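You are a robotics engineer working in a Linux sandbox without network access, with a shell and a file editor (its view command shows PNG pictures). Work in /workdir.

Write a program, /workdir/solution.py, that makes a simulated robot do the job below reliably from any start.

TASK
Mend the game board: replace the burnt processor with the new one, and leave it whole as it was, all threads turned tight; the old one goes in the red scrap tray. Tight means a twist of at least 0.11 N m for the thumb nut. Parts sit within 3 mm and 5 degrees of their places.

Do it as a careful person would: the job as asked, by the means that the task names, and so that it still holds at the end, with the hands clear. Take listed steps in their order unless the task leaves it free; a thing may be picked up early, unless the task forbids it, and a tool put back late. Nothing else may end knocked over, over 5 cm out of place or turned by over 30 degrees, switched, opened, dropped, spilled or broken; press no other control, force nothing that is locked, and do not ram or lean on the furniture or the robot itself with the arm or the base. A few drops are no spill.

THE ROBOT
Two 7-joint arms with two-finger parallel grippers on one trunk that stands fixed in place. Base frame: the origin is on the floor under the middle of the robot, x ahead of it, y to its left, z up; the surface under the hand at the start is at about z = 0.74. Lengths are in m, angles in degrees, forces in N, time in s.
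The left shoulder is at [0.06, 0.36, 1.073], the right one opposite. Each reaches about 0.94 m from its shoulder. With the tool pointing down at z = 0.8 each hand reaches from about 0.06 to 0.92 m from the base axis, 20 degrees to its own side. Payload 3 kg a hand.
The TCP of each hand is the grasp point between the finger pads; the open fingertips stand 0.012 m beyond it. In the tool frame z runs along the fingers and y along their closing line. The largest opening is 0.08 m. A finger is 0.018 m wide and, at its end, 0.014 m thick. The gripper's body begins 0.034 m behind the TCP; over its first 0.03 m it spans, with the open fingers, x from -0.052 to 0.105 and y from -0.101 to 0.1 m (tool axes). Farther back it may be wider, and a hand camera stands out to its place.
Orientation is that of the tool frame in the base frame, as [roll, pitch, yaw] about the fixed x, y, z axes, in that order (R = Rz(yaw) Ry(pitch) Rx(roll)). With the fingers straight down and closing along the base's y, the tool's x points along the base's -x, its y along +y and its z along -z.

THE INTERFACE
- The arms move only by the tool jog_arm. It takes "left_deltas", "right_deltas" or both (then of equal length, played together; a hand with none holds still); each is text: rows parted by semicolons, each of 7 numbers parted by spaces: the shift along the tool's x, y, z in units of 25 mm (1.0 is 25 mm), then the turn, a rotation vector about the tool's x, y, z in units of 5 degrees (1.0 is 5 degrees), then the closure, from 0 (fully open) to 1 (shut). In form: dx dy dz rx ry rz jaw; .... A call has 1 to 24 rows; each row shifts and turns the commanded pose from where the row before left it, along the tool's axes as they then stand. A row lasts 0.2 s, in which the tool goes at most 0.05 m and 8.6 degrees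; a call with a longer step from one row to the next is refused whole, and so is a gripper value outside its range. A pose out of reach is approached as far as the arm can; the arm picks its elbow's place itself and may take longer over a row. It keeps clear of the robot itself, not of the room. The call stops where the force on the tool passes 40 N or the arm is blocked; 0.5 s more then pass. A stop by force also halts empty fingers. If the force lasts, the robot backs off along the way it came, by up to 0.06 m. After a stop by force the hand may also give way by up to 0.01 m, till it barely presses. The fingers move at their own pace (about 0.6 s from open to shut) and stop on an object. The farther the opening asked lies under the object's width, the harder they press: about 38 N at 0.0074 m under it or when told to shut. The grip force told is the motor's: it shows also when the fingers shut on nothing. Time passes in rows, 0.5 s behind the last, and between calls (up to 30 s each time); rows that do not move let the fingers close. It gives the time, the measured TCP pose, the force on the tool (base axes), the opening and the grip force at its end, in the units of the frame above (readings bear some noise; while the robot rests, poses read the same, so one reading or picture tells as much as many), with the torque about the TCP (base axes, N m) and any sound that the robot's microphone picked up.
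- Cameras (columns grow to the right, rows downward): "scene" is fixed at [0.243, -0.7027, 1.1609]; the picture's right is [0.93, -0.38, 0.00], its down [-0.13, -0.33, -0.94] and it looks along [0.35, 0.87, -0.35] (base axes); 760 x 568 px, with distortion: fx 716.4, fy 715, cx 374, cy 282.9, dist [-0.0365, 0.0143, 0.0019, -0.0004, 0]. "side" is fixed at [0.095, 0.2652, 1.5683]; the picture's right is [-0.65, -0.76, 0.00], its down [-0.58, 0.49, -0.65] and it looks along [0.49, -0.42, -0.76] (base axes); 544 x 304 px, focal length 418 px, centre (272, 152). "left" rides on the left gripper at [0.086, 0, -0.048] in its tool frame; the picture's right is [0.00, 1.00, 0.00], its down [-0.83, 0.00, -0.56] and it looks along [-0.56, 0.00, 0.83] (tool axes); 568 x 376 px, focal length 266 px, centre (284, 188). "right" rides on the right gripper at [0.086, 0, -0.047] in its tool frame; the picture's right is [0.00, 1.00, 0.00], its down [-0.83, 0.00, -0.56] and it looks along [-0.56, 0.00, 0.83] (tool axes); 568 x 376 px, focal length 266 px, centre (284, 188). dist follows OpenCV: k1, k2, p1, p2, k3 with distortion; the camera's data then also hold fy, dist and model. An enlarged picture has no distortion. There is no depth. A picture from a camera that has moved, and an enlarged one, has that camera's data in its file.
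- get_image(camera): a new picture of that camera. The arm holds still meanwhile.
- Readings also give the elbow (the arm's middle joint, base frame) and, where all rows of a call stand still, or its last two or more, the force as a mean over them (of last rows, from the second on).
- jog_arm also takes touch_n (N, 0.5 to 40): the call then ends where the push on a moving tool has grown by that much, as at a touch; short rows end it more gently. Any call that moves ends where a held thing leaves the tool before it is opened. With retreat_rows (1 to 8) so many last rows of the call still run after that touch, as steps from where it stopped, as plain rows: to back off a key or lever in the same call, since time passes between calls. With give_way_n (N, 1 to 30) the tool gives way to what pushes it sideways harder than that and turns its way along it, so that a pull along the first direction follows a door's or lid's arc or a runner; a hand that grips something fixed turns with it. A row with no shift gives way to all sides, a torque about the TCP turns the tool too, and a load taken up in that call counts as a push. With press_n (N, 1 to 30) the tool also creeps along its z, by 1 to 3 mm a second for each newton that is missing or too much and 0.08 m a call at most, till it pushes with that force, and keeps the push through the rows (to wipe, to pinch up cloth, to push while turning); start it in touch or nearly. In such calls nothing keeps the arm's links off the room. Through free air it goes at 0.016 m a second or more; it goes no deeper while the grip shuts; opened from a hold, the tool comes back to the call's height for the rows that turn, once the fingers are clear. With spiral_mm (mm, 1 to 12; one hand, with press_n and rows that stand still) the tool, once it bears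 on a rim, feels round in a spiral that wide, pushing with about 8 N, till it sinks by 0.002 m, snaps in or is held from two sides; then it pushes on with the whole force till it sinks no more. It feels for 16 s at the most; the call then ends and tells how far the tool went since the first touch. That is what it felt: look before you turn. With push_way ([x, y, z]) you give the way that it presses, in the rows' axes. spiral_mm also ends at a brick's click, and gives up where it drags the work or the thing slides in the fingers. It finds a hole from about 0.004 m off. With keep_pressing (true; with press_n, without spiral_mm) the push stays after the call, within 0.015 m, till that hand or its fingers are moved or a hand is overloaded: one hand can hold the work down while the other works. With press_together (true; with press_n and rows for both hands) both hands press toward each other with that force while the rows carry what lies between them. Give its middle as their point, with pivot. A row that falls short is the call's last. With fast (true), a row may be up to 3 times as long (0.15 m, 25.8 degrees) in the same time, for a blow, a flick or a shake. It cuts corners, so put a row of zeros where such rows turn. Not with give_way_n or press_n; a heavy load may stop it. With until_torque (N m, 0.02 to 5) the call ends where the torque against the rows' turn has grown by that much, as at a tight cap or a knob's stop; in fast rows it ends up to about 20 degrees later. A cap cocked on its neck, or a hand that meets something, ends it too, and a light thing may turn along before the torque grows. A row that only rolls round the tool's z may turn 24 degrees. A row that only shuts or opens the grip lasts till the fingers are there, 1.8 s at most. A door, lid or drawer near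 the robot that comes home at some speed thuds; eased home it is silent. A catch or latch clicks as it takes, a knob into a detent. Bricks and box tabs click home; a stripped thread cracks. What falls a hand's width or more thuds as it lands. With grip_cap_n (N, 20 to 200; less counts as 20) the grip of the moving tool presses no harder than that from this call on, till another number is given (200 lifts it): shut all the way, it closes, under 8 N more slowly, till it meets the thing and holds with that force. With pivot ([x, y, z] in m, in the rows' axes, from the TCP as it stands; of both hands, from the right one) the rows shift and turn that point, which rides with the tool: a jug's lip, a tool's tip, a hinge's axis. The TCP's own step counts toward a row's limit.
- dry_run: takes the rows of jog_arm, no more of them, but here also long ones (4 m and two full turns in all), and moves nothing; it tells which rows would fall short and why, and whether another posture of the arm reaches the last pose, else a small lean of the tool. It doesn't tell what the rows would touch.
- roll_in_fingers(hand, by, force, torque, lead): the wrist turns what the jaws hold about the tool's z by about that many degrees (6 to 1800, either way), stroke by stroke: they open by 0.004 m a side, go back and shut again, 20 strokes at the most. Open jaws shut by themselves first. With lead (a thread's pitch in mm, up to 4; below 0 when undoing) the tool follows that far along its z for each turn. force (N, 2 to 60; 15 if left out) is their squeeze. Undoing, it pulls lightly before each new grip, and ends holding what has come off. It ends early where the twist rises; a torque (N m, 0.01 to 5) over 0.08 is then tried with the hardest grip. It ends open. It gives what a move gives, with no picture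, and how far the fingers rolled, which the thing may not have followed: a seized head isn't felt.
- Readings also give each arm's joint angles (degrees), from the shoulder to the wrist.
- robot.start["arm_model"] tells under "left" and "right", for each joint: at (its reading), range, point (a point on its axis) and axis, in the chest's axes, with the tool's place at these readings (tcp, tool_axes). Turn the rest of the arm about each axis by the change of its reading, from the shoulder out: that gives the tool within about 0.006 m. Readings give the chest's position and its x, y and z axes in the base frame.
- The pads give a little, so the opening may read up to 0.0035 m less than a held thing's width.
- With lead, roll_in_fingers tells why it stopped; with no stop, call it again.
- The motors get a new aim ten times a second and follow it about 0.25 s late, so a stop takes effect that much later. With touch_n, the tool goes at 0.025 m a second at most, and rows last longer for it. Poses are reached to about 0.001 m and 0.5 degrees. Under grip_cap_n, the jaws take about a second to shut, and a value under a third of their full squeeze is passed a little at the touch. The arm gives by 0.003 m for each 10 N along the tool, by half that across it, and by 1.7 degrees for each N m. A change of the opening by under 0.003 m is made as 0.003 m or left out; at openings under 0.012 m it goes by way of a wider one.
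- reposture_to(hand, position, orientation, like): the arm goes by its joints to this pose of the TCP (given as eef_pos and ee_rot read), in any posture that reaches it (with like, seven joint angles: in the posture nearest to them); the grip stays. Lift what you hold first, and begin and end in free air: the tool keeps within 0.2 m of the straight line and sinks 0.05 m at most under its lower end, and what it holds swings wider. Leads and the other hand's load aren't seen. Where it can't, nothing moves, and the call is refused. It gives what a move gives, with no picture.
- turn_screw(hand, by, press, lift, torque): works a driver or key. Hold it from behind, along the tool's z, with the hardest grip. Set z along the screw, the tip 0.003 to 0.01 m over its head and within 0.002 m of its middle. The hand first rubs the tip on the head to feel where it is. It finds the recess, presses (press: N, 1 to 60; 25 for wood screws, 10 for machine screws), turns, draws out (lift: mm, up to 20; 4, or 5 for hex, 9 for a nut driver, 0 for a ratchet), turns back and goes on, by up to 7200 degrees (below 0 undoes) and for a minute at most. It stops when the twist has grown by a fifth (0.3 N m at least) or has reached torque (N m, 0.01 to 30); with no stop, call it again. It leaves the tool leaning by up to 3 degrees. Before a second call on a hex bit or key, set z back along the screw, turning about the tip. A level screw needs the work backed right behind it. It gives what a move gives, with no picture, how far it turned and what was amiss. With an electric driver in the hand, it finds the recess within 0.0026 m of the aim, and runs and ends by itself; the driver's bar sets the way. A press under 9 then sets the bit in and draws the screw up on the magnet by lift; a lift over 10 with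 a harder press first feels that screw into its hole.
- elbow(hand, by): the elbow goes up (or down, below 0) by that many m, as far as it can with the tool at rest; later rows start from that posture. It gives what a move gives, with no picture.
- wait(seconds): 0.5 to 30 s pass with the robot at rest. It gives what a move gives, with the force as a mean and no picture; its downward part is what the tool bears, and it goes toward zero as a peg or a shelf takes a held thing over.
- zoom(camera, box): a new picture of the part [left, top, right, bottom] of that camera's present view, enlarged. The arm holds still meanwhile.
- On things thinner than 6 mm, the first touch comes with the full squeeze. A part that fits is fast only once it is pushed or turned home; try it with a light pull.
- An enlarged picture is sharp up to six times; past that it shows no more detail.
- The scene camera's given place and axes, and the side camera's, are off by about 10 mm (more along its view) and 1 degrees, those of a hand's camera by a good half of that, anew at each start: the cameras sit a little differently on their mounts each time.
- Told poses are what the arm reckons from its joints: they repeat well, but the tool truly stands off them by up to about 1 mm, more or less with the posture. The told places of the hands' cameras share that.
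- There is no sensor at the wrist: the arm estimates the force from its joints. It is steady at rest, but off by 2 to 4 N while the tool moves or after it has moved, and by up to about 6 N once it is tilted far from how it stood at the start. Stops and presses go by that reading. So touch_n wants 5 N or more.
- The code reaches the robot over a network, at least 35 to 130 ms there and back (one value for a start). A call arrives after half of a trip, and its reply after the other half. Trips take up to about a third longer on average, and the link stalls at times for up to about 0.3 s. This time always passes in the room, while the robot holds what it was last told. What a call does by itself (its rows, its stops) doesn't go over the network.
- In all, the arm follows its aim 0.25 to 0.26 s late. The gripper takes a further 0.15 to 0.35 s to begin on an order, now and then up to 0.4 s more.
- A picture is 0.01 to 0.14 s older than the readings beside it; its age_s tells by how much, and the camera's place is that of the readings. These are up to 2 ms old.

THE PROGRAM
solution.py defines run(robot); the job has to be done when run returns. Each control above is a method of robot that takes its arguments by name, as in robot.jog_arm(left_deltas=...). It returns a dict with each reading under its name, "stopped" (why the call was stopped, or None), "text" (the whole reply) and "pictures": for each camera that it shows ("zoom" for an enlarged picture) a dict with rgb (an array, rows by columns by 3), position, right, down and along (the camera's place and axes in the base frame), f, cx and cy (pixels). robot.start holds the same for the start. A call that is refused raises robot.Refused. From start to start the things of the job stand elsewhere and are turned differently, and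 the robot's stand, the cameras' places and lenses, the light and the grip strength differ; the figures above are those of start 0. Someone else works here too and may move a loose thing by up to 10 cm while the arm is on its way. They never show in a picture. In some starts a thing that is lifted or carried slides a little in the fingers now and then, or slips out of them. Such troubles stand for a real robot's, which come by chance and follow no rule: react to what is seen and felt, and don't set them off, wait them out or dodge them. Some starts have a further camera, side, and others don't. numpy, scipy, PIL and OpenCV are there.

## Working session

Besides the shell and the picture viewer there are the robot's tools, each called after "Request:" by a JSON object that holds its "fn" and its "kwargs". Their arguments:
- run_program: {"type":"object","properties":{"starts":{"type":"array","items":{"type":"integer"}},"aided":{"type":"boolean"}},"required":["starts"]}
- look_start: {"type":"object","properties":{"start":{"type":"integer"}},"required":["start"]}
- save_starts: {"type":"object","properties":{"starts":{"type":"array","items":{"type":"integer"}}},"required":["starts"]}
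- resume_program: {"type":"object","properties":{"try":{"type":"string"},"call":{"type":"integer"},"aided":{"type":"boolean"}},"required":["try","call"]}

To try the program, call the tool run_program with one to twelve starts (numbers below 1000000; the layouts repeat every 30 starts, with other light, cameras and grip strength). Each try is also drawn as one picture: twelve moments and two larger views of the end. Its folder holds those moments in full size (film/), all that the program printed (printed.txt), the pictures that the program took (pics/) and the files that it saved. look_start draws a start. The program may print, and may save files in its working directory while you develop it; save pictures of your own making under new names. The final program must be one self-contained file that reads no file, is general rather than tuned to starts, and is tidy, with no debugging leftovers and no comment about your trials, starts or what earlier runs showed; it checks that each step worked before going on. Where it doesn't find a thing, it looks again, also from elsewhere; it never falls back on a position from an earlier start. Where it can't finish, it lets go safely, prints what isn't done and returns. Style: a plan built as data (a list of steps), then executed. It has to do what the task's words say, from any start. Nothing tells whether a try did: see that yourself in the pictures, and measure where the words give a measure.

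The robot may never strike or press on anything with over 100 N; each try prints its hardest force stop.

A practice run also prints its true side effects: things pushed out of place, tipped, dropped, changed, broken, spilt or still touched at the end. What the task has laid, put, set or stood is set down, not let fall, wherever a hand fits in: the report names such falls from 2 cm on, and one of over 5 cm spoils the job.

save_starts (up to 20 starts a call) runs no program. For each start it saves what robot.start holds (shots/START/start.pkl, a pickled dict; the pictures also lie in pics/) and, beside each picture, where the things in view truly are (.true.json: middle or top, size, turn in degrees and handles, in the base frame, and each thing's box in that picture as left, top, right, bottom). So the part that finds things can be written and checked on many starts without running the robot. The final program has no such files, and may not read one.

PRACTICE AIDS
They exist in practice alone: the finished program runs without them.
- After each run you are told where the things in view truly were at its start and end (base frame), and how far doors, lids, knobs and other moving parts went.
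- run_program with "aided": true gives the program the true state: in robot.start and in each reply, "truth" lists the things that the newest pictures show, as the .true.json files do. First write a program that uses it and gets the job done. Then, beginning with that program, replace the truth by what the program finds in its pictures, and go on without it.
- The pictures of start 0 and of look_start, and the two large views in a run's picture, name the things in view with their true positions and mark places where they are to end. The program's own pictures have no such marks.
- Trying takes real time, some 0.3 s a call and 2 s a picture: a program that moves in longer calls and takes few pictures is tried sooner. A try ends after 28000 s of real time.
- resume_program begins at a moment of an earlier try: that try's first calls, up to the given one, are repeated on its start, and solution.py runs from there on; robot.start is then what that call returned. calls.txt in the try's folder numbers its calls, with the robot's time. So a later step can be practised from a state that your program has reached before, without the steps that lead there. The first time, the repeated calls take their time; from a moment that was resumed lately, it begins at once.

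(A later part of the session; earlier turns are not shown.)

```bash
cd /workdir && cat src/20_vision.py
```

```text
# --------------------------------------------------------------------------
# Vision
# --------------------------------------------------------------------------

def slack(xy, z, tilt, yaw):
    """How far a fit may move a part (mm and degrees, one sigma)."""
    return np.r_[np.array([xy, xy, z]) * MM, np.radians([tilt, tilt, yaw])]


LEVEL = slack(20, 0.01, 0.01, 20)
LOOSE = slack(20, 20, 20, 20)
MOUNT_SLACK = slack(6, 6, 0.7, 0.7)


def camera_axes(picture):
    return Rotation.from_matrix(np.column_stack([picture[k] for k in ("right", "down", "along")]))


class View:
    """A hand camera's picture, anchored on the tool's reading and corrected for the camera's mount."""

    def __init__(self, picture, tcp, offset, mount):
        self.rgb = np.asarray(picture["rgb"], np.float32)
        self.blurred = {}
        self.f = float(picture["f"])
        self.centre = np.array([picture["cx"], picture["cy"]]) - 0.5
        axes = camera_axes(picture)
        self.told = pose_of(tcp + axes.apply(offset), axes.as_rotvec())
        self.mount = mount

    @property
    def pose(self):
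        return self.told @ self.mount

    def reds(self):
        """The same view with all that is reddish in plain red, and the rest in black."""
        view = copy.copy(self)
        smooth = cv2.GaussianBlur(self.rgb, (0, 0), 1)
        view.rgb = (smooth[..., :1] > 1.08 * smooth[..., 1:2] + 4) * np.float32([255, 0, 0])
        view.blurred = {}
        return view

    def project(self, points):
        """Pixels and depths of points in the base frame."""
        local = apply(np.linalg.inv(self.pose), points)
        depth = np.maximum(local[..., 2], 1e-3)
        return self.centre + self.f * local[..., :2] / depth[..., None], depth

    def shows(self, pixels, margin=1):
        rows, columns = self.rgb.shape[:2]
        return ((pixels >= margin) & (pixels <= (columns - 1 - margin, rows - 1 - margin))).all(-1)

    def colours(self, pixels, blur=1):
        if blur not in self.blurred:
            self.blurred[blur] = cv2.GaussianBlur(self.rgb, (0, 0), 0.8 * blur)
        pixels = np.clip(pixels, -9, 9999).astype(np.float32)
        return cv2.remap(self.blurred[blur], pixels[..., 0], pixels[..., 1], cv2.INTER_LINEAR,
                         borderMode=cv2.BORDER_REPLICATE)

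    def from_above(self, centre, half, z, cell):
        """The level plane at z as a map (rows along x, columns along y), and what is seen of it."""
        count = 2 * math.ceil(half / cell) + 1
        steps = ((np.arange(2 * count) + 0.5) / 2 - count / 2) * cell
        x, y = np.meshgrid(centre[0] + steps, centre[1] + steps, indexing="ij")
        pixels, _ = self.project(np.dstack([x, y, np.full_like(x, z)]))
        colours = cv2.resize(self.colours(pixels), (count, count), interpolation=cv2.INTER_AREA)
        return colours, self.shows(pixels)[::2, ::2]

    def match(self, shape, pose, span):
        """Look across each edge of the shape, span metres each way, for that edge in the picture."""
        camera = self.pose
        shown, steps, _ = shape.seen_from(camera[:3, 3], pose)
        points, tones = apply(pose, shape.points[shown]), shape.tones[shown]
        pixels, depth = self.project(points)
        normal = unit((self.project(points + steps)[0] - pixels)[:, ::-1] * (-1, 1))
        pitch = self.f / depth
        reach = np.clip(span * pitch, 1.5, 30)
        stride = 0.5 if reach.max() < 8 else 1.0
        count = math.ceil(reach.max() / stride) + 2
        offsets = np.arange(-count, count + 1) * stride
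        blur = max(1, round(np.median(reach) / 3.5))
        strip = self.colours(pixels[:, None] + offsets[:, None] * normal[:, None], blur)
        fall = (strip[:, :-2] - strip[:, 2:]) * blur / (2 * stride)
        strength = np.where(tones.any(1)[:, None], (fall * tones[:, None]).sum(2), np.linalg.norm(fall, axis=2))
        before, here, after = strength[:, :-2], strength[:, 1:-1], strength[:, 2:]
        ratio = offsets[2:-2] / reach[:, None]
        peaks = (here >= before) & (here > after) & (here > 2.5) & (np.abs(ratio) <= 1)
        merit = peaks * np.sqrt(np.maximum(here, 0)) * (1.01 - 0.7 * ratio ** 2)
        best = np.arange(len(points)), merit.argmax(1)
        bend = np.minimum(before[best] - 2 * here[best] + after[best], -1e-6)
        miss = offsets[2:-2][best[1]] + stride * 0.5 * (before[best] - after[best]) / bend
        seen = self.shows(pixels, 2)
        found = seen & (merit[best] > 0) & ~(shape.fine[shown] & (span > 1.6 * MM))
        slope = np.c_[normal, -((pixels - self.centre) * normal).sum(1) / self.f] * pitch[:, None]
        local = apply(np.linalg.inv(camera), points)
        push = slope @ camera[:3, :3].T @ pose[:3, :3]
        motion = np.c_[push, np.cross(shape.points[shown], push), -slope, -np.cross(local, slope)]
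        return Match(seen, found, np.where(found, miss, 0.0), reach, pitch, motion)


@dataclass
class Match:
    """Per edge point: how the picture's edge lies against the model's."""
    seen: np.ndarray
    found: np.ndarray
    miss: np.ndarray      # pixels
    reach: np.ndarray     # pixels
    pitch: np.ndarray     # pixels per metre
    motion: np.ndarray    # pixels per motion of the part (6) and of the camera (6)


def fit(shape, pose, views, free=LEVEL, spans=(3, 2, 1.2, 0.7, 0.5), calibrate=False):
    """Move the shape onto its edges.  Returns its pose and the share of edges that agree.

    With calibrate, the mount of the views' camera is fitted too.
    """
    start = pose
    stiffness = 1 / np.r_[free, MOUNT_SLACK if calibrate else np.full(6, 1e-7)] ** 2
    for span in spans:
        matches = [view.match(shape, pose, span * MM) for view in views]
        motion = np.vstack([m.motion[m.found] for m in matches])
        miss = np.concatenate([m.miss[m.found] for m in matches])
        limit = np.concatenate([m.reach[m.found] for m in matches])
        drift = np.r_[twist_of(between(start, pose)), twist_of(views[0].mount) * calibrate]
        step = np.zeros(12)
        for tighten in (1.0, 0.7, 0.5, 0.4):
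            weight = 1 / (1 + ((miss - motion @ step) / (tighten * limit)) ** 2) ** 2 / limit ** 2
            step = np.linalg.solve(motion.T @ (weight[:, None] * motion) + np.diag(stiffness),
                                   motion.T @ (weight * miss) - stiffness * drift)
        pose = pose @ pose_of(step[:3], step[3:6])
        if calibrate:
            for view in views:
                view.mount = view.mount @ pose_of(step[6:9], step[9:])
    return pose, agreement(shape, pose, views)


def agreement(shape, pose, views):
    """Share of the shape's edges that the pictures show where the pose puts them."""
    good = seen = 0
    for view in views:
        m = view.match(shape, pose, 1.0 * MM)
        good += (m.found & (np.abs(m.miss) < np.maximum(0.6, 0.3 * MM * m.pitch))).sum()
        seen += max(m.seen.sum(), 0.4 * len(m.seen))
    return good / seen


def edge_layers(colours, seen, tone):
    """Two maps that hold the direction of the edges of one tone, whatever their contrast."""
    shades = colours @ tone.astype(np.float32) if tone.any() else colours
    x, y = (np.atleast_3d(cv2.Sobel(shades, cv2.CV_32F, i, 1 - i, ksize=3)) / -8 for i in (0, 1))
    size = np.sqrt((x ** 2 + y ** 2).sum(2, keepdims=True) + 6)
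    x, y = x * seen / size, y * seen / size
    layers = (x[..., 0], y[..., 0]) if tone.any() else ((x ** 2 - y ** 2).sum(2), 2 * (x * y).sum(2))
    return [cv2.GaussianBlur(layer, (0, 0), 0.7) for layer in layers]


def search(shape, view, centre, radius, turns, cell):
    """Scores and poses of the shape, the likeliest first.

    Each of the turns, a pose of the shape about the centre, is shifted over the level plane up to radius.
    """
    colours, seen = view.from_above(centre, radius + shape.radius + 4 * cell, centre[2], cell)
    colours = cv2.GaussianBlur(colours, (0, 0), 0.7)
    seen = cv2.erode(seen.astype(np.float32), np.ones((3, 3), np.uint8))[..., None]
    tones, kinds = np.unique(shape.tones, axis=0, return_inverse=True)
    layers = np.array([layer for tone in tones for layer in edge_layers(colours, seen, tone)])
    side = len(colours)
    padded = (fft.next_fast_len(side, real=True),) * 2
    spectra = fft.rfft2(layers, padded)
    shifts = (np.arange(side) - side // 2) * cell
    inside = np.hypot(shifts[:, None], shifts) <= radius
    lens = view.pose[:3, 3] - centre
    peaks = []
    for turn in turns:
        shown, steps, worth = shape.seen_from(lens, turn)
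        sights = apply(turn, shape.points[shown]) - lens + [0 * steps, steps]
        here, ahead = lens[:2] - sights[..., :2] * lens[2] / sights[..., 2:]
        (row, column), (x, y) = np.round(here / cell).astype(int).T, unit((ahead - here)[:, ::-1] * (1, -1)).T
        signed, layer = shape.tones[shown].any(1), 2 * kinds.ravel()[shown]
        stencil, weight = np.zeros((len(layers), *padded), np.float32), worth / math.sqrt(worth.sum() * shape.usual)
        np.add.at(stencil, (layer, row, column), np.where(signed, x, x * x - y * y) * weight)
        np.add.at(stencil, (layer + 1, row, column), np.where(signed, y, 2 * x * y) * weight)
        score = inside * fft.irfft2((spectra * fft.rfft2(stencil).conj()).sum(0), padded)[:side, :side]
        tops = np.argwhere((score == cv2.dilate(score, np.ones((7, 7)))) & (score > max(0.1, 0.6 * score.max())))
        peaks += [(score[i, j], pose_at(*centre + np.array([shifts[i], shifts[j], 0])) @ turn) for i, j in tops]
    return sorted(peaks, key=lambda peak: -peak[0])


def distinct(shape, peaks, count, degrees=180):
    """The first few of the scored poses that differ in place, or by that much in their turn."""
    def alike(first, second):
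        turn = between(first, second)
        return (math.dist(shape.middle(first), shape.middle(second)) < 0.3 * shape.radius + 4 * MM
                and max(tilt_of(turn), abs(wrapped(yaw_of(turn), shape.period or 1))) <= degrees)

    kept = []
    for score, pose in peaks[:3000]:
        if len(kept) < count and not any(alike(pose, other) for _, other in kept):
            kept.append((score, pose))
    return kept


def spins(shape, cell):
    count = max(1, round(math.radians(shape.period) * shape.radius / (2.5 * cell)))
    return np.arange(count) * shape.period / count


def search_level(shape, view, centre, radius, foot, yaws=None, count=4):
    """The likeliest poses of an upright shape whose foot is at that height."""
    turns = [pose_at(z=-shape.face, yaw=yaw) for yaw in (spins(shape, shape.cell) if yaws is None else yaws)]
    return distinct(shape, search(shape, view, np.r_[centre, foot + shape.face], radius, turns, shape.cell), count)


def search_any_way(shape, view, centre, radius, cell):
    """Like search, for a shape that lies any way up with its middle about as high as the centre."""
    turns = [pose_of(0, (tilt * math.cos(way), tilt * math.sin(way), 0)) @ pose_at(z=-shape.height / 2, yaw=yaw)
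             for tilt in np.linspace(0, math.pi, 9)
             for way in np.linspace(0, 2 * math.pi, max(1, round(16 * math.sin(tilt))), endpoint=False)
             for yaw in spins(shape, cell)]
    return search(shape, view, centre, radius, turns, cell)


def evidence(shape, pose, view):
    """How much of the shape the view bears out, allowing for a small error in the camera's place."""
    pose, share = fit(shape, pose, [view], slack(1.5, 1.5, 1.5, 1.5), (2, 1.2, 0.8, 0.5))
    return max(0.0, share - 1 / 3) * 1.5 * shape.seen_from(view.pose[:3, 3], pose)[2].sum() / shape.usual


def guesses(shape, view, centre):
    """Poses of a shape that lies any way up near the centre, the best supported first."""
    cell = max(shape.cell, shape.radius / 24)
    peaks = search_any_way(shape, view, centre, 12 * MM + 0.2 * shape.radius, cell)
    spans = [k * cell / MM for k in (3, 2.5, 2, 1.5, 1)] + [1, 0.7]
    poses = [fit(shape, pose, [view], LOOSE, spans)[0] for _, pose in distinct(shape, peaks, 12, 20)]
    return sorted(((evidence(shape, pose, view), pose) for pose in poses), key=lambda guess: -guess[0])


def agreed(shape, poses, views):
    """The one of the poses that the views together support best, fitted to them all, with its support."""
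    poses = [fit(shape, pose, views, LOOSE, (5, 4, 3, 2, 1.4, 1, 0.7))[0] for pose in poses]
    return max(((np.mean([evidence(shape, pose, view) for view in views]), pose) for pose in poses),
               key=lambda guess: guess[0])


def find(shape, view, centre, radius, foot, free=LEVEL, yaws=None, count=4):
    """Poses of the upright shape near centre, each with its share of agreeing edges, the best first."""
    spans = [k * shape.cell / MM for k in (2.5, 2, 1.4, 1)] + [1.2, 0.8]
    candidates = search_level(shape, view, centre, radius, foot, yaws, count)
    fits = [fit(shape, pose, [view], free, spans) for score, pose in candidates
            if score > max(0.24, 0.7 * candidates[0][0])]
    return sorted(fits, key=lambda found: -found[1])


def colour_at(view, pose, points):
    """The median colour at points (mm) of a thing."""
    pixels, _ = view.project(apply(pose, np.array(points) * MM))
    return np.median(view.colours(pixels[None])[0], axis=0) + 1


def bare_mat(view, centre, half, cell, mat=None):
    """A map of where nothing lies on the mat, and the mat's hue."""
    colours, seen = view.from_above(centre, half, TABLE_Z, cell)
    light = np.log(colours + 8)
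    hue = np.dstack([light[..., 0] - light[..., 1], light[..., 2] - light[..., 1]])
    relief = cv2.morphologyEx(light.mean(2), cv2.MORPH_GRADIENT, np.ones((3, 3), np.uint8))
    plain = seen & (relief < 0.2)
    if mat is None:
        mat = np.median(hue[plain], axis=0)
    return plain & (np.linalg.norm(hue - mat, axis=2) < 0.14), mat
```

```bash
cd /workdir && cat src/30_arm.py
```

```text
# --------------------------------------------------------------------------
# One arm and its camera.  The hand's pose is kept upright: the identity has
# the fingers pointing down, closing along y, and the camera on the -x side.
# --------------------------------------------------------------------------

TO_TOOL = np.array([-1.0, 1.0, -1.0])
REACH = 0.765               # level distance from the shoulder within which the hand works well
WRIST = (-192.0, 88.0)      # usable range of the wrist's roll
GRIP_N = 28
TOUCH_N = 6
ROLL_ROW = 23.9


class Dropped(Trouble):
    """The part in the hand is gone."""


class Arm:
    def __init__(self, robot, side):
        self.robot, self.side = robot, side
        self.sign = 1 if side == "left" else -1
        self.shoulder = np.array([0.06, 0.36 * self.sign])
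        self.read(robot.start)
        self.aim = self.pose
        self.jaw = min(1.0, max(0.0, 1 - self.width / 0.08))
        self.load = None
        picture = robot.start["pictures"][side]
        self.offset = camera_axes(picture).inv().apply(picture["position"] - self.pose[:3, 3])
        self.mount = np.eye(4)
        self.calibrated = False

    def read(self, reply):
        turn = Rotation.from_euler("xyz", reply[self.side + "_ee_rot"], degrees=True)
        self.pose = pose_of(reply[self.side + "_eef_pos"], turn.as_rotvec()) @ np.diag([*TO_TOOL, 1])
        self.force = np.array(reply[self.side + "_ft_force"])
        self.width = reply[self.side + "_width"]
        self.squeeze = reply[self.side + "_grasp_force"]
        self.joint7 = reply[self.side + "_joint angles"][6]

    # ---- where the hand can go

    def distance(self, pose):
        return np.linalg.norm(pose[:2, 3] - self.shoulder)

    def bearing(self, pose):
        x, y = pose[:2, 3] - self.shoulder
        return math.degrees(math.atan2(y, x))

    def wrist_for(self, pose):
        """About the wrist's roll that this hand pose takes."""
        middle = sum(WRIST) / 2
        return middle + wrapped(self.sign * (yaw_of(pose) - self.bearing(pose)) - middle)

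    def can_face(self, pose):
        return WRIST[0] <= self.wrist_for(pose) <= WRIST[1]

    def with_wrist(self, pose, wrist):
        """The upright hand pose at that place that has the wrist at that roll."""
        return pose_at(*pose[:3, 3], self.bearing(pose) + self.sign * wrist)

    def within_reach(self, pose):
        """The pose, drawn in toward the shoulder as far as it needs to be."""
        drawn = pose.copy()
        drawn[:2, 3] += (self.shoulder - pose[:2, 3]) * max(0.0, 1 - (REACH + 0.015) / self.distance(pose))
        return drawn

    # ---- moving

    def row(self, shift=(0, 0, 0), turn=(0, 0, 0), jaw=None):
        return [*(TO_TOOL * shift / 0.025), *(TO_TOOL * np.degrees(turn) / 5), self.jaw if jaw is None else jaw]

    def roll_rows(self, degrees, most=ROLL_ROW, jaw=None):
        count = math.ceil(abs(degrees) / most - 1e-6)
        return [self.row(turn=(0, 0, math.radians(degrees) / count), jaw=jaw) for _ in range(count)]

    def path_rows(self, start, end, fractions):
        turn = twist_of(between(start, end))[3:]
        rows = []
        for done, reached in zip([0.0, *fractions], fractions):
            axes = start[:3, :3] @ Rotation.from_rotvec(turn * done).as_matrix()
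            rows.append(self.row(axes.T @ (end - start)[:3, 3] * (reached - done), turn * (reached - done)))
        return rows

    def play(self, rows, **options):
        """Run the rows.  Returns why they stopped early, if they did."""
        for first in range(0, len(rows), 24):
            batch = rows[first:first + 24]
            text = "; ".join(" ".join("%.5f" % value for value in row) for row in batch)
            reply = self.robot.jog_arm(**{self.side + "_deltas": text}, **options)
            self.read(reply)
            self.jaw = batch[-1][6]
            for row in batch:
                self.aim = self.aim @ pose_of(TO_TOOL * row[:3] * 0.025, np.radians(TO_TOOL * row[3:6] * 5))
            short = "out of reach" in reply["text"]
            if reply["stopped"] or short or "press_n" in options:
                self.aim = self.pose
            if self.load and ("left the tool" in (reply["stopped"] or "") or not self.holds(self.load)):
                raise Dropped("the %s slipped out of the hand" % self.load.name)
            if short:
                raise Trouble("a pose is out of the %s arm's reach" % self.side)
            if reply["stopped"]:
                return reply["stopped"]
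        return None

    def move(self, target):
        """Go through free air in a straight line, easing in and out."""
        if np.linalg.norm((self.aim - self.pose)[:3, 3]) > 3 * MM:
            self.aim = self.pose
        present = self.joint7 + wrapped(self.wrist_for(self.aim) - self.joint7)
        swing = self.sign * (self.wrist_for(target) - present) + self.bearing(target) - self.bearing(self.aim)
        swing = swing if abs(swing) > 70 else 0.0
        start = self.aim @ pose_at(yaw=swing)
        change = twist_of(between(start, target))
        stride = 0.025 if self.load else 0.045
        count = math.ceil(1e-6 + math.pi / 2 * max(np.linalg.norm(change[:3]) / stride,
                                                   math.degrees(np.linalg.norm(change[3:])) / 8.4))
        fractions = (1 - np.cos(np.arange(1, count + 1) * math.pi / count)) / 2
        stopped = self.play(self.roll_rows(swing) + self.path_rows(start, target, fractions))
        if stopped:
            raise Trouble("the %s arm was stopped on its way" % self.side)

    def travel(self, target, height):
        """Go to the target by way of at least that height."""
        height = max(height, target[2, 3])
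        if self.aim[2, 3] < height - 2 * MM:
            self.move(raised(self.aim, height - self.aim[2, 3]))
        self.move(raised(target, height - target[2, 3]))
        if target[2, 3] < height:
            self.move(target)

    def settle(self, target):
        """Go to the target and take out what the arm is then still off by."""
        self.move(target)
        for allowed in np.linspace(0.3, 0.65, 8) * MM:
            error = (target - self.pose)[:3, 3]
            if math.hypot(*error[:2]) < allowed and abs(error[2]) < 0.7 * MM:
                break
            self.play([self.row(0.5 * self.aim[:3, :3].T @ error)])

    def feel(self, *legs, touch=TOUCH_N):
        """Go straight up or down through (height, step) legs.  Tells whether something was in the way."""
        rows, height = [], self.pose[2, 3]
        for goal, step in legs:
            count = round(abs(goal - height) / step)
            if (goal - height) * (legs[-1][0] - self.pose[2, 3]) > 0 and count:
                rows += [self.row(self.aim[2, :3] * (goal - height) / count)] * count
                height = goal
        return bool(rows and self.play(rows, touch_n=touch))

    def open(self, width):
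        self.load = None
        self.play([self.row(jaw=1 - width / 0.08)])

    def shut(self):
        self.play([self.row(jaw=1.0)], grip_cap_n=GRIP_N)

    def holds(self, part):
        return self.squeeze > 5 and -4 * MM < self.width - part.width < 2 * MM

    # ---- looking

    def look(self):
        self.play([self.row()])
        picture = self.robot.get_image(camera=self.side)["pictures"][self.side]
        return View(picture, self.pose[:3, 3], self.offset, self.mount)

    def zoom(self, view, shape, pose):
        """An enlarged picture of a shape in the view just taken."""
        rows, columns = view.rgb.shape[:2]
        pixels, _ = view.project(apply(pose, shape.points))
        low, high = pixels.min(0) - 8, pixels.max(0) + 8
        half = np.clip(max((high - low) / (columns, rows)), 1 / 6, 1) * np.array([columns, rows]) / 2
        middle = np.clip((low + high) / 2, half, (columns, rows) - half)
        box = [int(value) for value in (*(middle - half), *(middle + half))]
        picture = self.robot.zoom(camera=self.side, box=box)["pictures"]["zoom"]
        return View(picture, self.pose[:3, 3], self.offset, self.mount)
```

```bash
cd /workdir && cat src/40_job.py; cat src/50_plan.py
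```

```text
# --------------------------------------------------------------------------
# The job
# --------------------------------------------------------------------------

STUD_TOP = TABLE_Z + 73 * MM
CLEAR_Z = STUD_TOP + 14 * MM    # fingers and loads pass over everything at this height
PITCH = 0.7 * MM
THREAD = 4 * MM                 # a seated nut rises this far before it is free
STROKE = 11 * ROLL_ROW
TIGHT_NM = 0.15
TRAY_FLOOR = TABLE_Z + 4 * MM
SPARE_FOOT = TABLE_Z + 12 * MM


@dataclass(eq=False)
class Part:
    name: str
    shape: Shape
    seat: np.ndarray            # its place, in the board's frame
    width: float
    grip: float                 # height of the TCP over its foot when held
    opening: float
    place: str = "seat"         # seat, spares, mat, scrap, hand or lost
    pose: np.ndarray = None     # where it was last seen or let go
    hold: np.ndarray = field(default_factory=lambda: np.eye(4))     # its pose in the hand


def make_parts():
    def part(name, shape, seat, width, grip, opening, place="seat"):
        return Part(name, shape, pose_at(*np.array(seat) * MM), width * MM, grip * MM, opening * MM, place)

    parts = [
        part("first nut", NUT, (*STUDS[0], 66), 17, 14, 28),
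        part("second nut", NUT, (*STUDS[1], 66), 17, 14, 28),
        part("fan guard", GUARD, (0, 0, 60), 50, 13.8, 64),
        part("fan", FAN, (0, 0, 45), 50, 16, 64),
        part("heat sink", SINK, (0, 0, 25), 50, 19, 64),
        part("burnt processor", PROCESSOR, (0, 0, 17), 27.5, 15.8, 40),
        part("new processor", PROCESSOR, (0, 0, 17), 27.5, 15.8, 40, "spares"),
    ]
    return {part.name: part for part in parts}


def upright(pose):
    return pose_at(*pose[:3, 3], yaw_of(pose))


def turned_like(shape, pose, model):
    """Of the poses in which the shape looks the same, the one turned most like the model."""
    gap = wrapped(yaw_of(model) - yaw_of(pose))
    return pose @ pose_at(yaw=gap - wrapped(gap, shape.period) if shape.period else gap)


def tray_kind(view, pose):
    red, green, blue = colour_at(view, pose, [(x, y, 4) for x in (-27, 27) for y in (-27, 0, 27)])
    if green < 0.56 * red and 0.7 * green < blue < 0.57 * red:
        return "scrap"
    return "spares" if green < 0.88 * red and blue > green else None


class Job:
    def __init__(self, robot):
        self.robot = robot
        self.arms = [Arm(robot, "left"), Arm(robot, "right")]
        self.active = None
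        self.parts = make_parts()
        self.board = None
        self.trays = {}
        self.mat = None
        self.free = None

    # ---- arms

    def rest(self, arm):
        arm.travel(pose_at(0.42, 0.40 * arm.sign, 1.0), 1.0)

    def use(self, arm):
        """Make that arm the working one, with the other out of its way."""
        if arm is not self.active:
            for other in self.arms:
                if other is not arm and self.active in (None, other):
                    self.rest(other)
            self.active = arm
        return arm

    def arm_for(self, *poses):
        return min(self.arms, key=lambda arm: max(arm.distance(pose) for pose in poses))

    def ready(self, arm):
        self.use(arm)
        if not arm.calibrated:
            self.calibrate(arm)
        return arm

    def calibrate(self, arm):
        """Learn how the camera sits on the hand from four views round the board."""
        self.see_board(arm)
        views, poses = [], []
        for wrist, height in ((65, 0.15), (-20, 0.19), (-105, 0.15), (-185, 0.19)):
            place = arm.within_reach(raised(self.board @ pose_at(y=-0.015), height))
            arm.travel(arm.with_wrist(place, wrist), CLEAR_Z)
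            views.append(arm.look())
            yaws = yaw_of(self.board) + np.array([-3, 0, 3])
            found = find(BOARD, views[-1], self.board[:2, 3], 0.03, TABLE_Z, slack(20, 20, 1, 20), yaws)
            if not found or found[0][1] < 0.3:
                raise Trouble("lost sight of the board")
            poses.append(found[0][0])
        terms = np.vstack([np.c_[np.eye(3)[:, :2], -view.pose[:3, :3]] for view in views])
        seen = np.concatenate([pose[:3, 3] - (0, 0, TABLE_Z) for pose in poses])
        x, y, *shift = np.linalg.lstsq(terms, seen, rcond=None)[0]
        for view in views:
            view.mount = arm.mount @ pose_at(*shift)
        spans = (3, 2, 1.5, 1.2, 1, 0.7, 0.5, 0.5)
        board, _ = fit(BOARD, pose_at(x, y, TABLE_Z, yaw_of(poses[1])), views, LEVEL, spans, calibrate=True)
        if min(agreement(BOARD, board, [view]) for view in views) < 0.33:
            raise Trouble("the views of the board disagree")
        self.board, arm.mount, arm.calibrated = board, views[0].mount, True

    # ---- finding things

    def survey(self, arms):
        """Views of the whole bench from high up, one after another."""
        for x, y in ((0.38, 0.14), (0.54, 0.28), (0.54, 0.0), (0.40, 0.40)):
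            for arm in arms:
                self.use(arm).travel(pose_at(x, y * arm.sign, 1.04), 1.04)
                yield arm, arm.look()

    def find_board(self):
        for _, view in self.survey([self.active] if self.active else self.arms):
            found = find(BOARD, view, view.pose[:2, 3] + (0.25, 0), 0.36, TABLE_Z, slack(20, 20, 1, 20))
            if found and found[0][1] > 0.4:
                self.board = pose_at(*found[0][0][:2, 3], TABLE_Z, yaw_of(found[0][0]))
                return
        raise Trouble("the board is nowhere to be seen")

    def track_board(self, view):
        """Follow the board in this view.  Tells whether it was seen."""
        free = slack(20, 0.7, 0.15, 20) if self.active.calibrated else slack(20, 20, 1, 20)
        found = find(BOARD, view, self.board[:2, 3], 0.13, TABLE_Z, free)
        if not found or found[0][1] < 0.33:
            return False
        pose, _ = fit(BOARD, found[0][0], [view], free, (0.7, 0.5))
        height = pose[2, 3] if self.active.calibrated else TABLE_Z
        self.board = pose_at(*pose[:2, 3], np.clip(height, TABLE_Z - MM, TABLE_Z + MM), yaw_of(pose))
        return True

    def see_board(self, arm):
        """Look at the board from right above it, and return that view."""
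        for _ in range(4):
            place = arm.within_reach(raised(self.board, 0.135))
            arm.travel(place if arm.can_face(place) else arm.with_wrist(place, 40), CLEAR_Z + 0.02)
            view, before = arm.look(), self.board
            if not self.track_board(view):
                self.find_board()
            elif apart(before, self.board) < 0.015:
                return view
        raise Trouble("the board can't be made out")

    def spot_tray(self, view, kind, centre, radius):
        for score, pose in search(TRAY, view.reds(), centre, radius, TABLE_Z, count=8):
            if score > 0.45 and tray_kind(view, pose) == kind:
                self.trays[kind] = pose_at(*pose[:3, 3], wrapped(yaw_of(pose), 90))
                return True
        return False

    def find_tray(self, kind):
        arms = sorted(self.arms, key=lambda arm: arm.side != ("left" if kind == "scrap" else "right"))
        for arm in arms:
            for _, view in self.survey([arm]):
                if self.spot_tray(view, kind, view.pose[:2, 3] + (0.25, 0), 0.4):
                    return self.trays[kind]
        raise Trouble("the %s tray is nowhere to be seen" % kind)

    def examine(self, arm, view, part, pose, free):
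        """Fit the part closely in an enlarged picture.  Returns its pose, or None if it isn't there."""
        close = arm.zoom(view, part.shape, pose)
        pose, share = fit(part.shape, pose, [close], free, (2, 1.4, 1, 0.7, 0.5, 0.4))
        if part.shape is PROCESSOR:
            red, _, blue = colour_at(close, pose, [(x, y, 8) for x, y in ((-11, 6), (-11, 11), (11, 11), (11, -11))])
            if (red > 1.35 * blue) != (part.name == "burnt processor"):
                return None
        return pose if share > 0.5 else None

    def spot(self, arm, view, part, radius, foot):
        """Search the view for a loose part."""
        others = [other.pose for other in self.parts.values() if other is not part and other.place == "mat"]
        others += [self.board @ other.seat for other in self.parts.values()
                   if other.shape is NUT and other.place == "seat"]
        found = [pose for pose, share in find(part.shape, view, part.pose[:2, 3], radius, foot)
                 if share > 0.3 and all(apart(pose, other) > 0.012 for other in others)]
        for pose in found[:2]:
            pose = self.examine(arm, view, part, pose, slack(20, 0.7, 0.3, 20))
            if pose is not None:
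                return turned_like(part.shape, pose, part.pose)
        return None

    def locate(self, arm, part):
        """Find a part and end with the hand above it."""
        if part.place == "seat":
            view = self.see_board(arm)
            pose = self.examine(arm, view, part, self.board @ part.seat, slack(1, 0.4, 0.3, 1))
            if pose is None:
                raise Trouble("the %s isn't seen in its place" % part.name)
            part.pose = pose
            return
        foot = SPARE_FOOT if part.place == "spares" else TABLE_Z
        for shift in ((0, 0), (0, 0), (-0.1, 0), (-0.03, 0.12), (-0.03, -0.12), (0.06, 0)):
            place = arm.within_reach(pose_at(*part.pose[:2, 3] + shift, foot + 0.105))
            arm.travel(place, CLEAR_Z + 0.02)
            view = arm.look()
            pose = self.spot(arm, view, part, 0.13, foot)
            if pose is None:
                pose = self.spot(arm, view, part, 0.13, TABLE_Z + 14 * MM if foot == TABLE_Z else TABLE_Z)
            if pose is not None:
                part.pose = pose
                return
        raise Trouble("the %s is nowhere to be seen" % part.name)

    def free_spot(self, arm):
        """A place on the bare mat, near the board and in reach of both arms."""
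        cell, half = 5 * MM, 0.32
        if self.free is None:
            arm.travel(pose_at(max(0.34, self.board[0, 3] - 0.22), self.board[1, 3], 1.0), CLEAR_Z + 0.02)
            centre = self.board[:2, 3] - (0.1, 0)
            bare, self.mat = bare_mat(arm.look(), centre, half, cell, self.mat)
            room = cv2.distanceTransform(np.pad(bare, 1).astype(np.uint8), cv2.DIST_L2, 5)[1:-1, 1:-1] * cell
            self.free = centre + (np.argwhere(room > 0.05) - len(bare) // 2) * cell, room[room > 0.05]
        spots, room = self.free
        from_stack = np.linalg.norm(spots - self.board[:2, 3], axis=1)
        cost = from_stack - 2 * np.minimum(room, 0.07) + 1e3 * (from_stack < 0.16)
        for other in self.arms:
            cost += 1e3 * (np.linalg.norm(spots - other.shoulder, axis=1) > 0.72)
        for part in self.parts.values():
            if part.place == "mat":
                cost += 1e3 * (np.linalg.norm(spots - part.pose[:2, 3], axis=1) < 0.055 + part.width * 0.7)
        if not len(cost) or cost.min() > 1:
            self.free = None
            raise Trouble("there is no free place on the mat")
        return pose_at(*spots[cost.argmin()], TABLE_Z)

    # ---- taking and putting

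    def pick(self, arm, part):
        """Grip a part that is free, and lift it clear."""
        for _ in range(3):
            self.locate(arm, part)
            if arm.distance(part.pose) > REACH + 0.02:
                raise Trouble("the %s is out of this arm's reach" % part.name)
            grasp = raised(upright(part.pose), part.grip)
            if part.shape is NUT:
                x, y = (grasp - self.board)[:2, 3]
                grasp = pose_at(*grasp[:3, 3], wrapped(math.degrees(math.atan2(y, x)), 180) * (math.hypot(x, y) < 0.16))
                if not arm.can_face(grasp):
                    grasp = grasp @ pose_at(yaw=180)
            elif not arm.can_face(grasp):
                grasp = grasp @ pose_at(yaw=180)
            top = STUD_TOP if part.place == "seat" else part.pose[2, 3] + part.shape.face + 6 * MM
            arm.jaw = 1 - part.opening / 0.08
            arm.travel(raised(grasp, max(top + 0.018, 0.80) - grasp[2, 3]), CLEAR_Z + 0.012)
            pose = self.examine(arm, arm.look(), part, part.pose, slack(1, 0.3, 0.3, 1))
            if pose is not None and apart(pose, part.pose) < 1.5 * MM:
                break
        else:
            raise Trouble("the %s isn't where it was seen" % part.name)
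        arm.feel((grasp[2, 3] + 4 * MM, 5 * MM), (grasp[2, 3], 2 * MM))
        if arm.pose[2, 3] > grasp[2, 3] + 2.5 * MM:
            raise Trouble("the hand can't get down to the %s" % part.name)
        arm.settle(grasp)
        arm.shut()
        if not arm.holds(part):
            raise Trouble("the grip missed the %s" % part.name)
        part.hold = between(arm.pose, upright(part.pose))
        part.hold[1, 3] = 0.0
        self.lift(arm, part)

    def lift(self, arm, part):
        start, came_from = arm.pose[2, 3], part.place
        arm.load, part.place = part, "hand"
        if came_from == "seat" and arm.feel((start + 6 * MM, 2 * MM), (CLEAR_Z + part.grip, 5 * MM), touch=9):
            arm.feel((start, 2 * MM))
            arm.open(part.opening)
            part.place = came_from
            raise Trouble("the %s doesn't come free" % part.name)
        arm.move(raised(arm.aim, CLEAR_Z + part.grip - arm.aim[2, 3]))

    def release(self, arm, part, place):
        part.pose, part.place = upright(arm.pose @ part.hold), place
        arm.open(part.opening)
        arm.move(raised(arm.aim, CLEAR_Z + 0.02 - arm.aim[2, 3]))

    def set_down(self, arm, part, spot, place):
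        """Lower the part in the hand until it stands on the spot, and let go."""
        height = spot[2, 3] - part.hold[2, 3]
        arm.move(raised(arm.aim, height + 0.014 - arm.aim[2, 3]))
        arm.feel((height - 2.5 * MM, 2 * MM))
        self.release(arm, part, place)

    def park(self, arm, part):
        for _ in range(3):
            spot = self.free_spot(arm)
            arm.travel(raised(spot, CLEAR_Z + part.grip - TABLE_Z), CLEAR_Z + part.grip)
            bare, _ = bare_mat(arm.look(), spot[:2, 3], 0.03, 3 * MM, self.mat)
            if bare.mean() > 0.93:
                return self.set_down(arm, part, spot, "mat")
            self.free = None
        raise Trouble("there is no free place on the mat")

    def scrap(self, arm, part):
        for _ in range(3):
            tray = self.trays["scrap"]
            arm.travel(raised(tray, CLEAR_Z + part.grip - TABLE_Z), CLEAR_Z + part.grip)
            if not self.spot_tray(arm.look(), "scrap", tray[:2, 3], 0.13):
                del self.trays["scrap"]
                break
            if apart(tray, self.trays["scrap"]) < 10 * MM:
                return self.set_down(arm, part, raised(tray, TRAY_FLOOR - TABLE_Z), "scrap")
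        raise Trouble("the scrap tray isn't where it was seen")

    def check_hold(self, arm, view, part):
        """Measure how the part sits in the fingers."""
        expected = arm.pose @ part.hold
        close = arm.zoom(view, part.shape, expected)
        pose, share = fit(part.shape, expected, [close], slack(0.6, 0.4, 0.4, 1), (1.2, 0.8, 0.5, 0.4))
        for x, z in ((0, 0), (-3, 0), (3, 0), (0, -3), (-3, -3), (3, -3), (0, -6)):
            start = arm.pose @ pose_at(x * MM, 0, z * MM) @ part.hold
            slid, better = fit(part.shape, start, [close], slack(4, 4, 8, 2), (4, 3, 2, 1.4, 1, 0.7, 0.5, 0.4))
            if better > share + 0.15:
                pose, share = slid, better - 0.14
        if share < 0.45 or tilt_of(between(arm.pose, pose)) > 3:
            raise Trouble("the %s has shifted in the fingers" % part.name)
        part.hold = upright(between(arm.pose, pose))
        if part.shape is NUT:
            part.hold = pose_at(*part.hold[:3, 3])
            if math.hypot(*part.hold[:2, 3]) > 1.2 * MM:
                raise Trouble("the %s has shifted in the fingers" % part.name)

    def line_up(self, arm, part):
        """Bring the part in the hand just over its place.  Returns the hand's pose for it seated."""
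        for _ in range(4):
            goal = self.board @ part.seat @ np.linalg.inv(part.hold)
            if part.shape is NUT:
                goal = goal @ pose_at(yaw=yaw_of(arm.with_wrist(goal, 30)) - yaw_of(goal))
            hover = raised(goal, STUD_TOP + 5 * MM - (self.board @ part.seat)[2, 3])
            arm.travel(hover, hover[2, 3] if apart(arm.pose, hover) < 0.01 else CLEAR_Z + part.grip)
            view, before = arm.look(), self.board @ part.seat
            if not self.track_board(view):
                self.see_board(arm)
            elif apart(before, self.board @ part.seat) < 4 * MM:
                self.check_hold(arm, view, part)
                seat = self.board @ part.seat
                if part.shape is NUT:
                    seat = pose_at(*seat[:3, 3], yaw_of(arm.aim))
                return seat @ np.linalg.inv(part.hold)
        raise Trouble("the board can't be made out")

    def insert(self, arm, part, entry, depth):
        """Lower the part onto its place, which begins entry above the seat, until it is depth above it."""
        for attempt in range(3):
            goal = self.line_up(arm, part)
            seated = goal[2, 3]
            arm.settle(raised(goal, entry + 2.5 * MM))
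            arm.feel((seated + max(depth, entry - 4 * MM), 1.2 * MM), (seated + depth + 3 * MM, 4 * MM),
                     (seated + depth - 1.5 * MM, 1.5 * MM))
            if arm.pose[2, 3] > seated + depth + 1.5 * MM and attempt:
                arm.play([arm.row()] * 3, press_n=8, spiral_mm=3)
            if arm.pose[2, 3] < seated + depth + 1.5 * MM:
                return
            arm.feel((STUD_TOP + 5 * MM - part.hold[2, 3], 3 * MM), touch=12)
        raise Trouble("the %s doesn't go into its place" % part.name)

    def mount(self, arm, part):
        foot = TABLE_Z + part.seat[2, 3]
        self.insert(arm, part, 4.5 * MM if part.shape is PROCESSOR else STUD_TOP - foot, 0.0)
        self.release(arm, part, "seat")
        view = self.see_board(arm)
        seat = self.board @ part.seat
        pose = self.examine(arm, view, part, seat, slack(1.5, 1.5, 2, 2))
        if pose is None or np.linalg.norm((pose - seat)[:3, 3]) > 2.2 * MM or tilt_of(pose) > 3:
            raise Trouble("the %s doesn't sit right" % part.name)

    def fetch(self, part, goal=None):
        """Take a part with an arm that reaches the goal too, passing it on by way of the mat if need be."""
        if part.place == "seat":
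            part.pose = self.board @ part.seat
        elif part.pose is None:
            part.pose = self.find_tray("spares")
        ends = [part.pose] if goal is None else [part.pose, goal]
        arm = self.arm_for(*ends)
        if goal is not None and max(arm.distance(end) for end in ends) > REACH and part.place != "mat":
            self.park(self.fetch(part), part)
            arm = self.arm_for(goal)
        self.ready(arm)
        self.free_spot(arm)
        self.pick(arm, part)
        return arm

    # ---- threads

    def nut_height(self, arm, nut):
        """How far a nut on its stud stands above its seat."""
        view = self.see_board(arm)
        seat = self.board @ nut.seat
        close = arm.zoom(view, NUT, raised(seat, 2 * MM))
        pose, share = max((fit(NUT, raised(seat, height * MM), [close], slack(0.05, 5, 0.1, 0.1), (1.5, 1, 0.7, 0.5))
                           for height in (0, 2, 4)), key=lambda found: found[1])
        if share < 0.4:
            raise Trouble("the %s isn't seen on its stud" % nut.name)
        return pose[2, 3] - seat[2, 3]

    def straddle(self, arm, nut, height, way):
        """Put the open fingers round a nut, the wrist wound up for strokes that way (1 undoes)."""
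        place = raised(self.board @ nut.seat, nut.grip + max(0.0, height))
        place = arm.with_wrist(place, 72 if way * arm.sign < 0 else 72 - STROKE)
        arm.jaw = 1 - nut.opening / 0.08
        arm.travel(raised(place, 0.018), CLEAR_Z + 0.015)
        if arm.feel((place[2, 3], 4 * MM)) and arm.pose[2, 3] > place[2, 3] + 2 * MM:
            raise Trouble("the hand can't get down to the %s" % nut.name)
        arm.settle(place)

    def stroke(self, arm, nut, degrees, back=None):
        """Grip, turn, let go and turn back."""
        wide = 1 - nut.opening / 0.08
        rows = [arm.row(jaw=1.0), *arm.roll_rows(degrees, jaw=1.0), arm.row(jaw=wide)]
        if arm.play(rows + arm.roll_rows(-degrees if back is None else back, jaw=wide), grip_cap_n=GRIP_N):
            raise Trouble("the hand was stopped while turning the %s" % nut.name)

    def unscrew(self, nut):
        arm = self.ready(self.arm_for(self.board))
        self.free_spot(arm)
        for _ in range(6):
            height = self.nut_height(arm, nut)
            strokes = min(4, round((THREAD - 0.4 * MM - height) / PITCH * 360 / STROKE))
            self.straddle(arm, nut, height, 1)
            if strokes > 1:
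                for _ in range(strokes):
                    self.stroke(arm, nut, STROKE)
                continue
            reply = self.robot.roll_in_fingers(hand=arm.side, by=-900, lead=-PITCH / MM, force=20)
            arm.read(reply)
            arm.aim, arm.jaw = arm.pose, 1 - nut.opening / 0.08
            if "come off" in reply["text"]:
                arm.shut()
                nut.hold = pose_at(z=-nut.grip)
                self.lift(arm, nut)
                return arm
        raise Trouble("the %s doesn't come off" % nut.name)

    def start_thread(self, nut):
        arm = self.fetch(nut, self.board)
        self.insert(arm, nut, STUD_TOP - TABLE_Z - nut.seat[2, 3], THREAD)
        arm.load, nut.place = None, "seat"
        room = arm.wrist_for(arm.aim) - WRIST[0] if arm.sign > 0 else WRIST[1] - arm.wrist_for(arm.aim)
        self.stroke(arm, nut, -min(room, STROKE), back=0)

    def tighten(self, nut):
        arm = self.ready(self.arm_for(self.board))
        for _ in range(6):
            height = self.nut_height(arm, nut)
            self.straddle(arm, nut, height - MM, -1)
            if height > 0.5 * MM:
                for _ in range(min(4, math.ceil(height / PITCH * 360 / STROKE))):
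                    self.stroke(arm, nut, -STROKE)
            elif self.twist_home(arm, nut):
                return
        raise Trouble("the %s doesn't come tight" % nut.name)

    def twist_home(self, arm, nut):
        """Turn the nut slowly until it has twice in a row resisted with more than the twist needed."""
        start, resisted = arm.aim, 0
        for _ in range(5):
            arm.shut()
            stopped = arm.play(arm.roll_rows(-160, 8), until_torque=TIGHT_NM)
            resisted = resisted + 1 if stopped and "torque" in stopped else 0
            arm.open(nut.opening)
            if resisted == 2:
                return True
            arm.move(start)
        return False

    # ---- the steps of the plan

    def take_off(self, name):
        part = self.parts[name]
        if part.place != "mat":
            threaded = part.shape is NUT and part.place == "seat"
            self.park(self.unscrew(part) if threaded else self.fetch(part), part)

    def throw_out(self, name):
        part = self.parts[name]
        tray = self.trays["scrap"] if "scrap" in self.trays else self.find_tray("scrap")
        self.scrap(self.fetch(part, tray), part)

    def put_on(self, name):
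        part = self.parts[name]
        self.mount(self.fetch(part, self.board), part)

    def screw_on(self, name):
        nut = self.parts[name]
        if nut.place != "seat":
            self.start_thread(nut)
        self.tighten(nut)

    def withdraw(self):
        for arm in self.arms:
            self.rest(arm)

    def recover(self):
        """Get to a safe state: nothing in the hand, and the hand up."""
        arm = self.active
        if arm is None:
            return
        part = arm.load
        if part and arm.holds(part):
            arm.feel((CLEAR_Z + part.grip, 4 * MM), touch=15)
            self.park(arm, part)
            return
        if part:
            part.pose, part.place = upright(arm.pose @ part.hold), "lost"
        arm.open(min(0.08, arm.width + 0.012))
        arm.feel((max(CLEAR_Z + 0.02, arm.pose[2, 3]), 5 * MM), touch=15)


# --------------------------------------------------------------------------
# The plan
# --------------------------------------------------------------------------

PLAN = [
    ("find the board", Job.find_board),
    ("take off the first nut", Job.take_off, "first nut"),
    ("take off the second nut", Job.take_off, "second nut"),
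    ("take off the fan guard", Job.take_off, "fan guard"),
    ("take off the fan", Job.take_off, "fan"),
    ("take off the heat sink", Job.take_off, "heat sink"),
    ("put the burnt processor in the scrap tray", Job.throw_out, "burnt processor"),
    ("put in the new processor", Job.put_on, "new processor"),
    ("put on the heat sink", Job.put_on, "heat sink"),
    ("put on the fan", Job.put_on, "fan"),
    ("put on the fan guard", Job.put_on, "fan guard"),
    ("screw the first nut tight", Job.screw_on, "first nut"),
    ("screw the second nut tight", Job.screw_on, "second nut"),
    ("take the hands away", Job.withdraw),
]
ATTEMPTS = 5


def attempt(job, action, *arguments):
    """Run one action.  Tells whether it worked."""
    try:
        action(job, *arguments)
        return True
    except (Trouble, job.robot.Refused) as trouble:
        print("  trouble:", trouble)
        return False


def run(robot):
    job = Job(robot)
    for number, (title, action, *arguments) in enumerate(PLAN):
        for _ in range(ATTEMPTS):
            if attempt(job, action, *arguments):
                break
            attempt(job, Job.recover)
        else:
            attempt(job, Job.withdraw)
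            print("Not done:", "; ".join(step[0] for step in PLAN[number:-1]))
            return
    print("The board is mended.")
```

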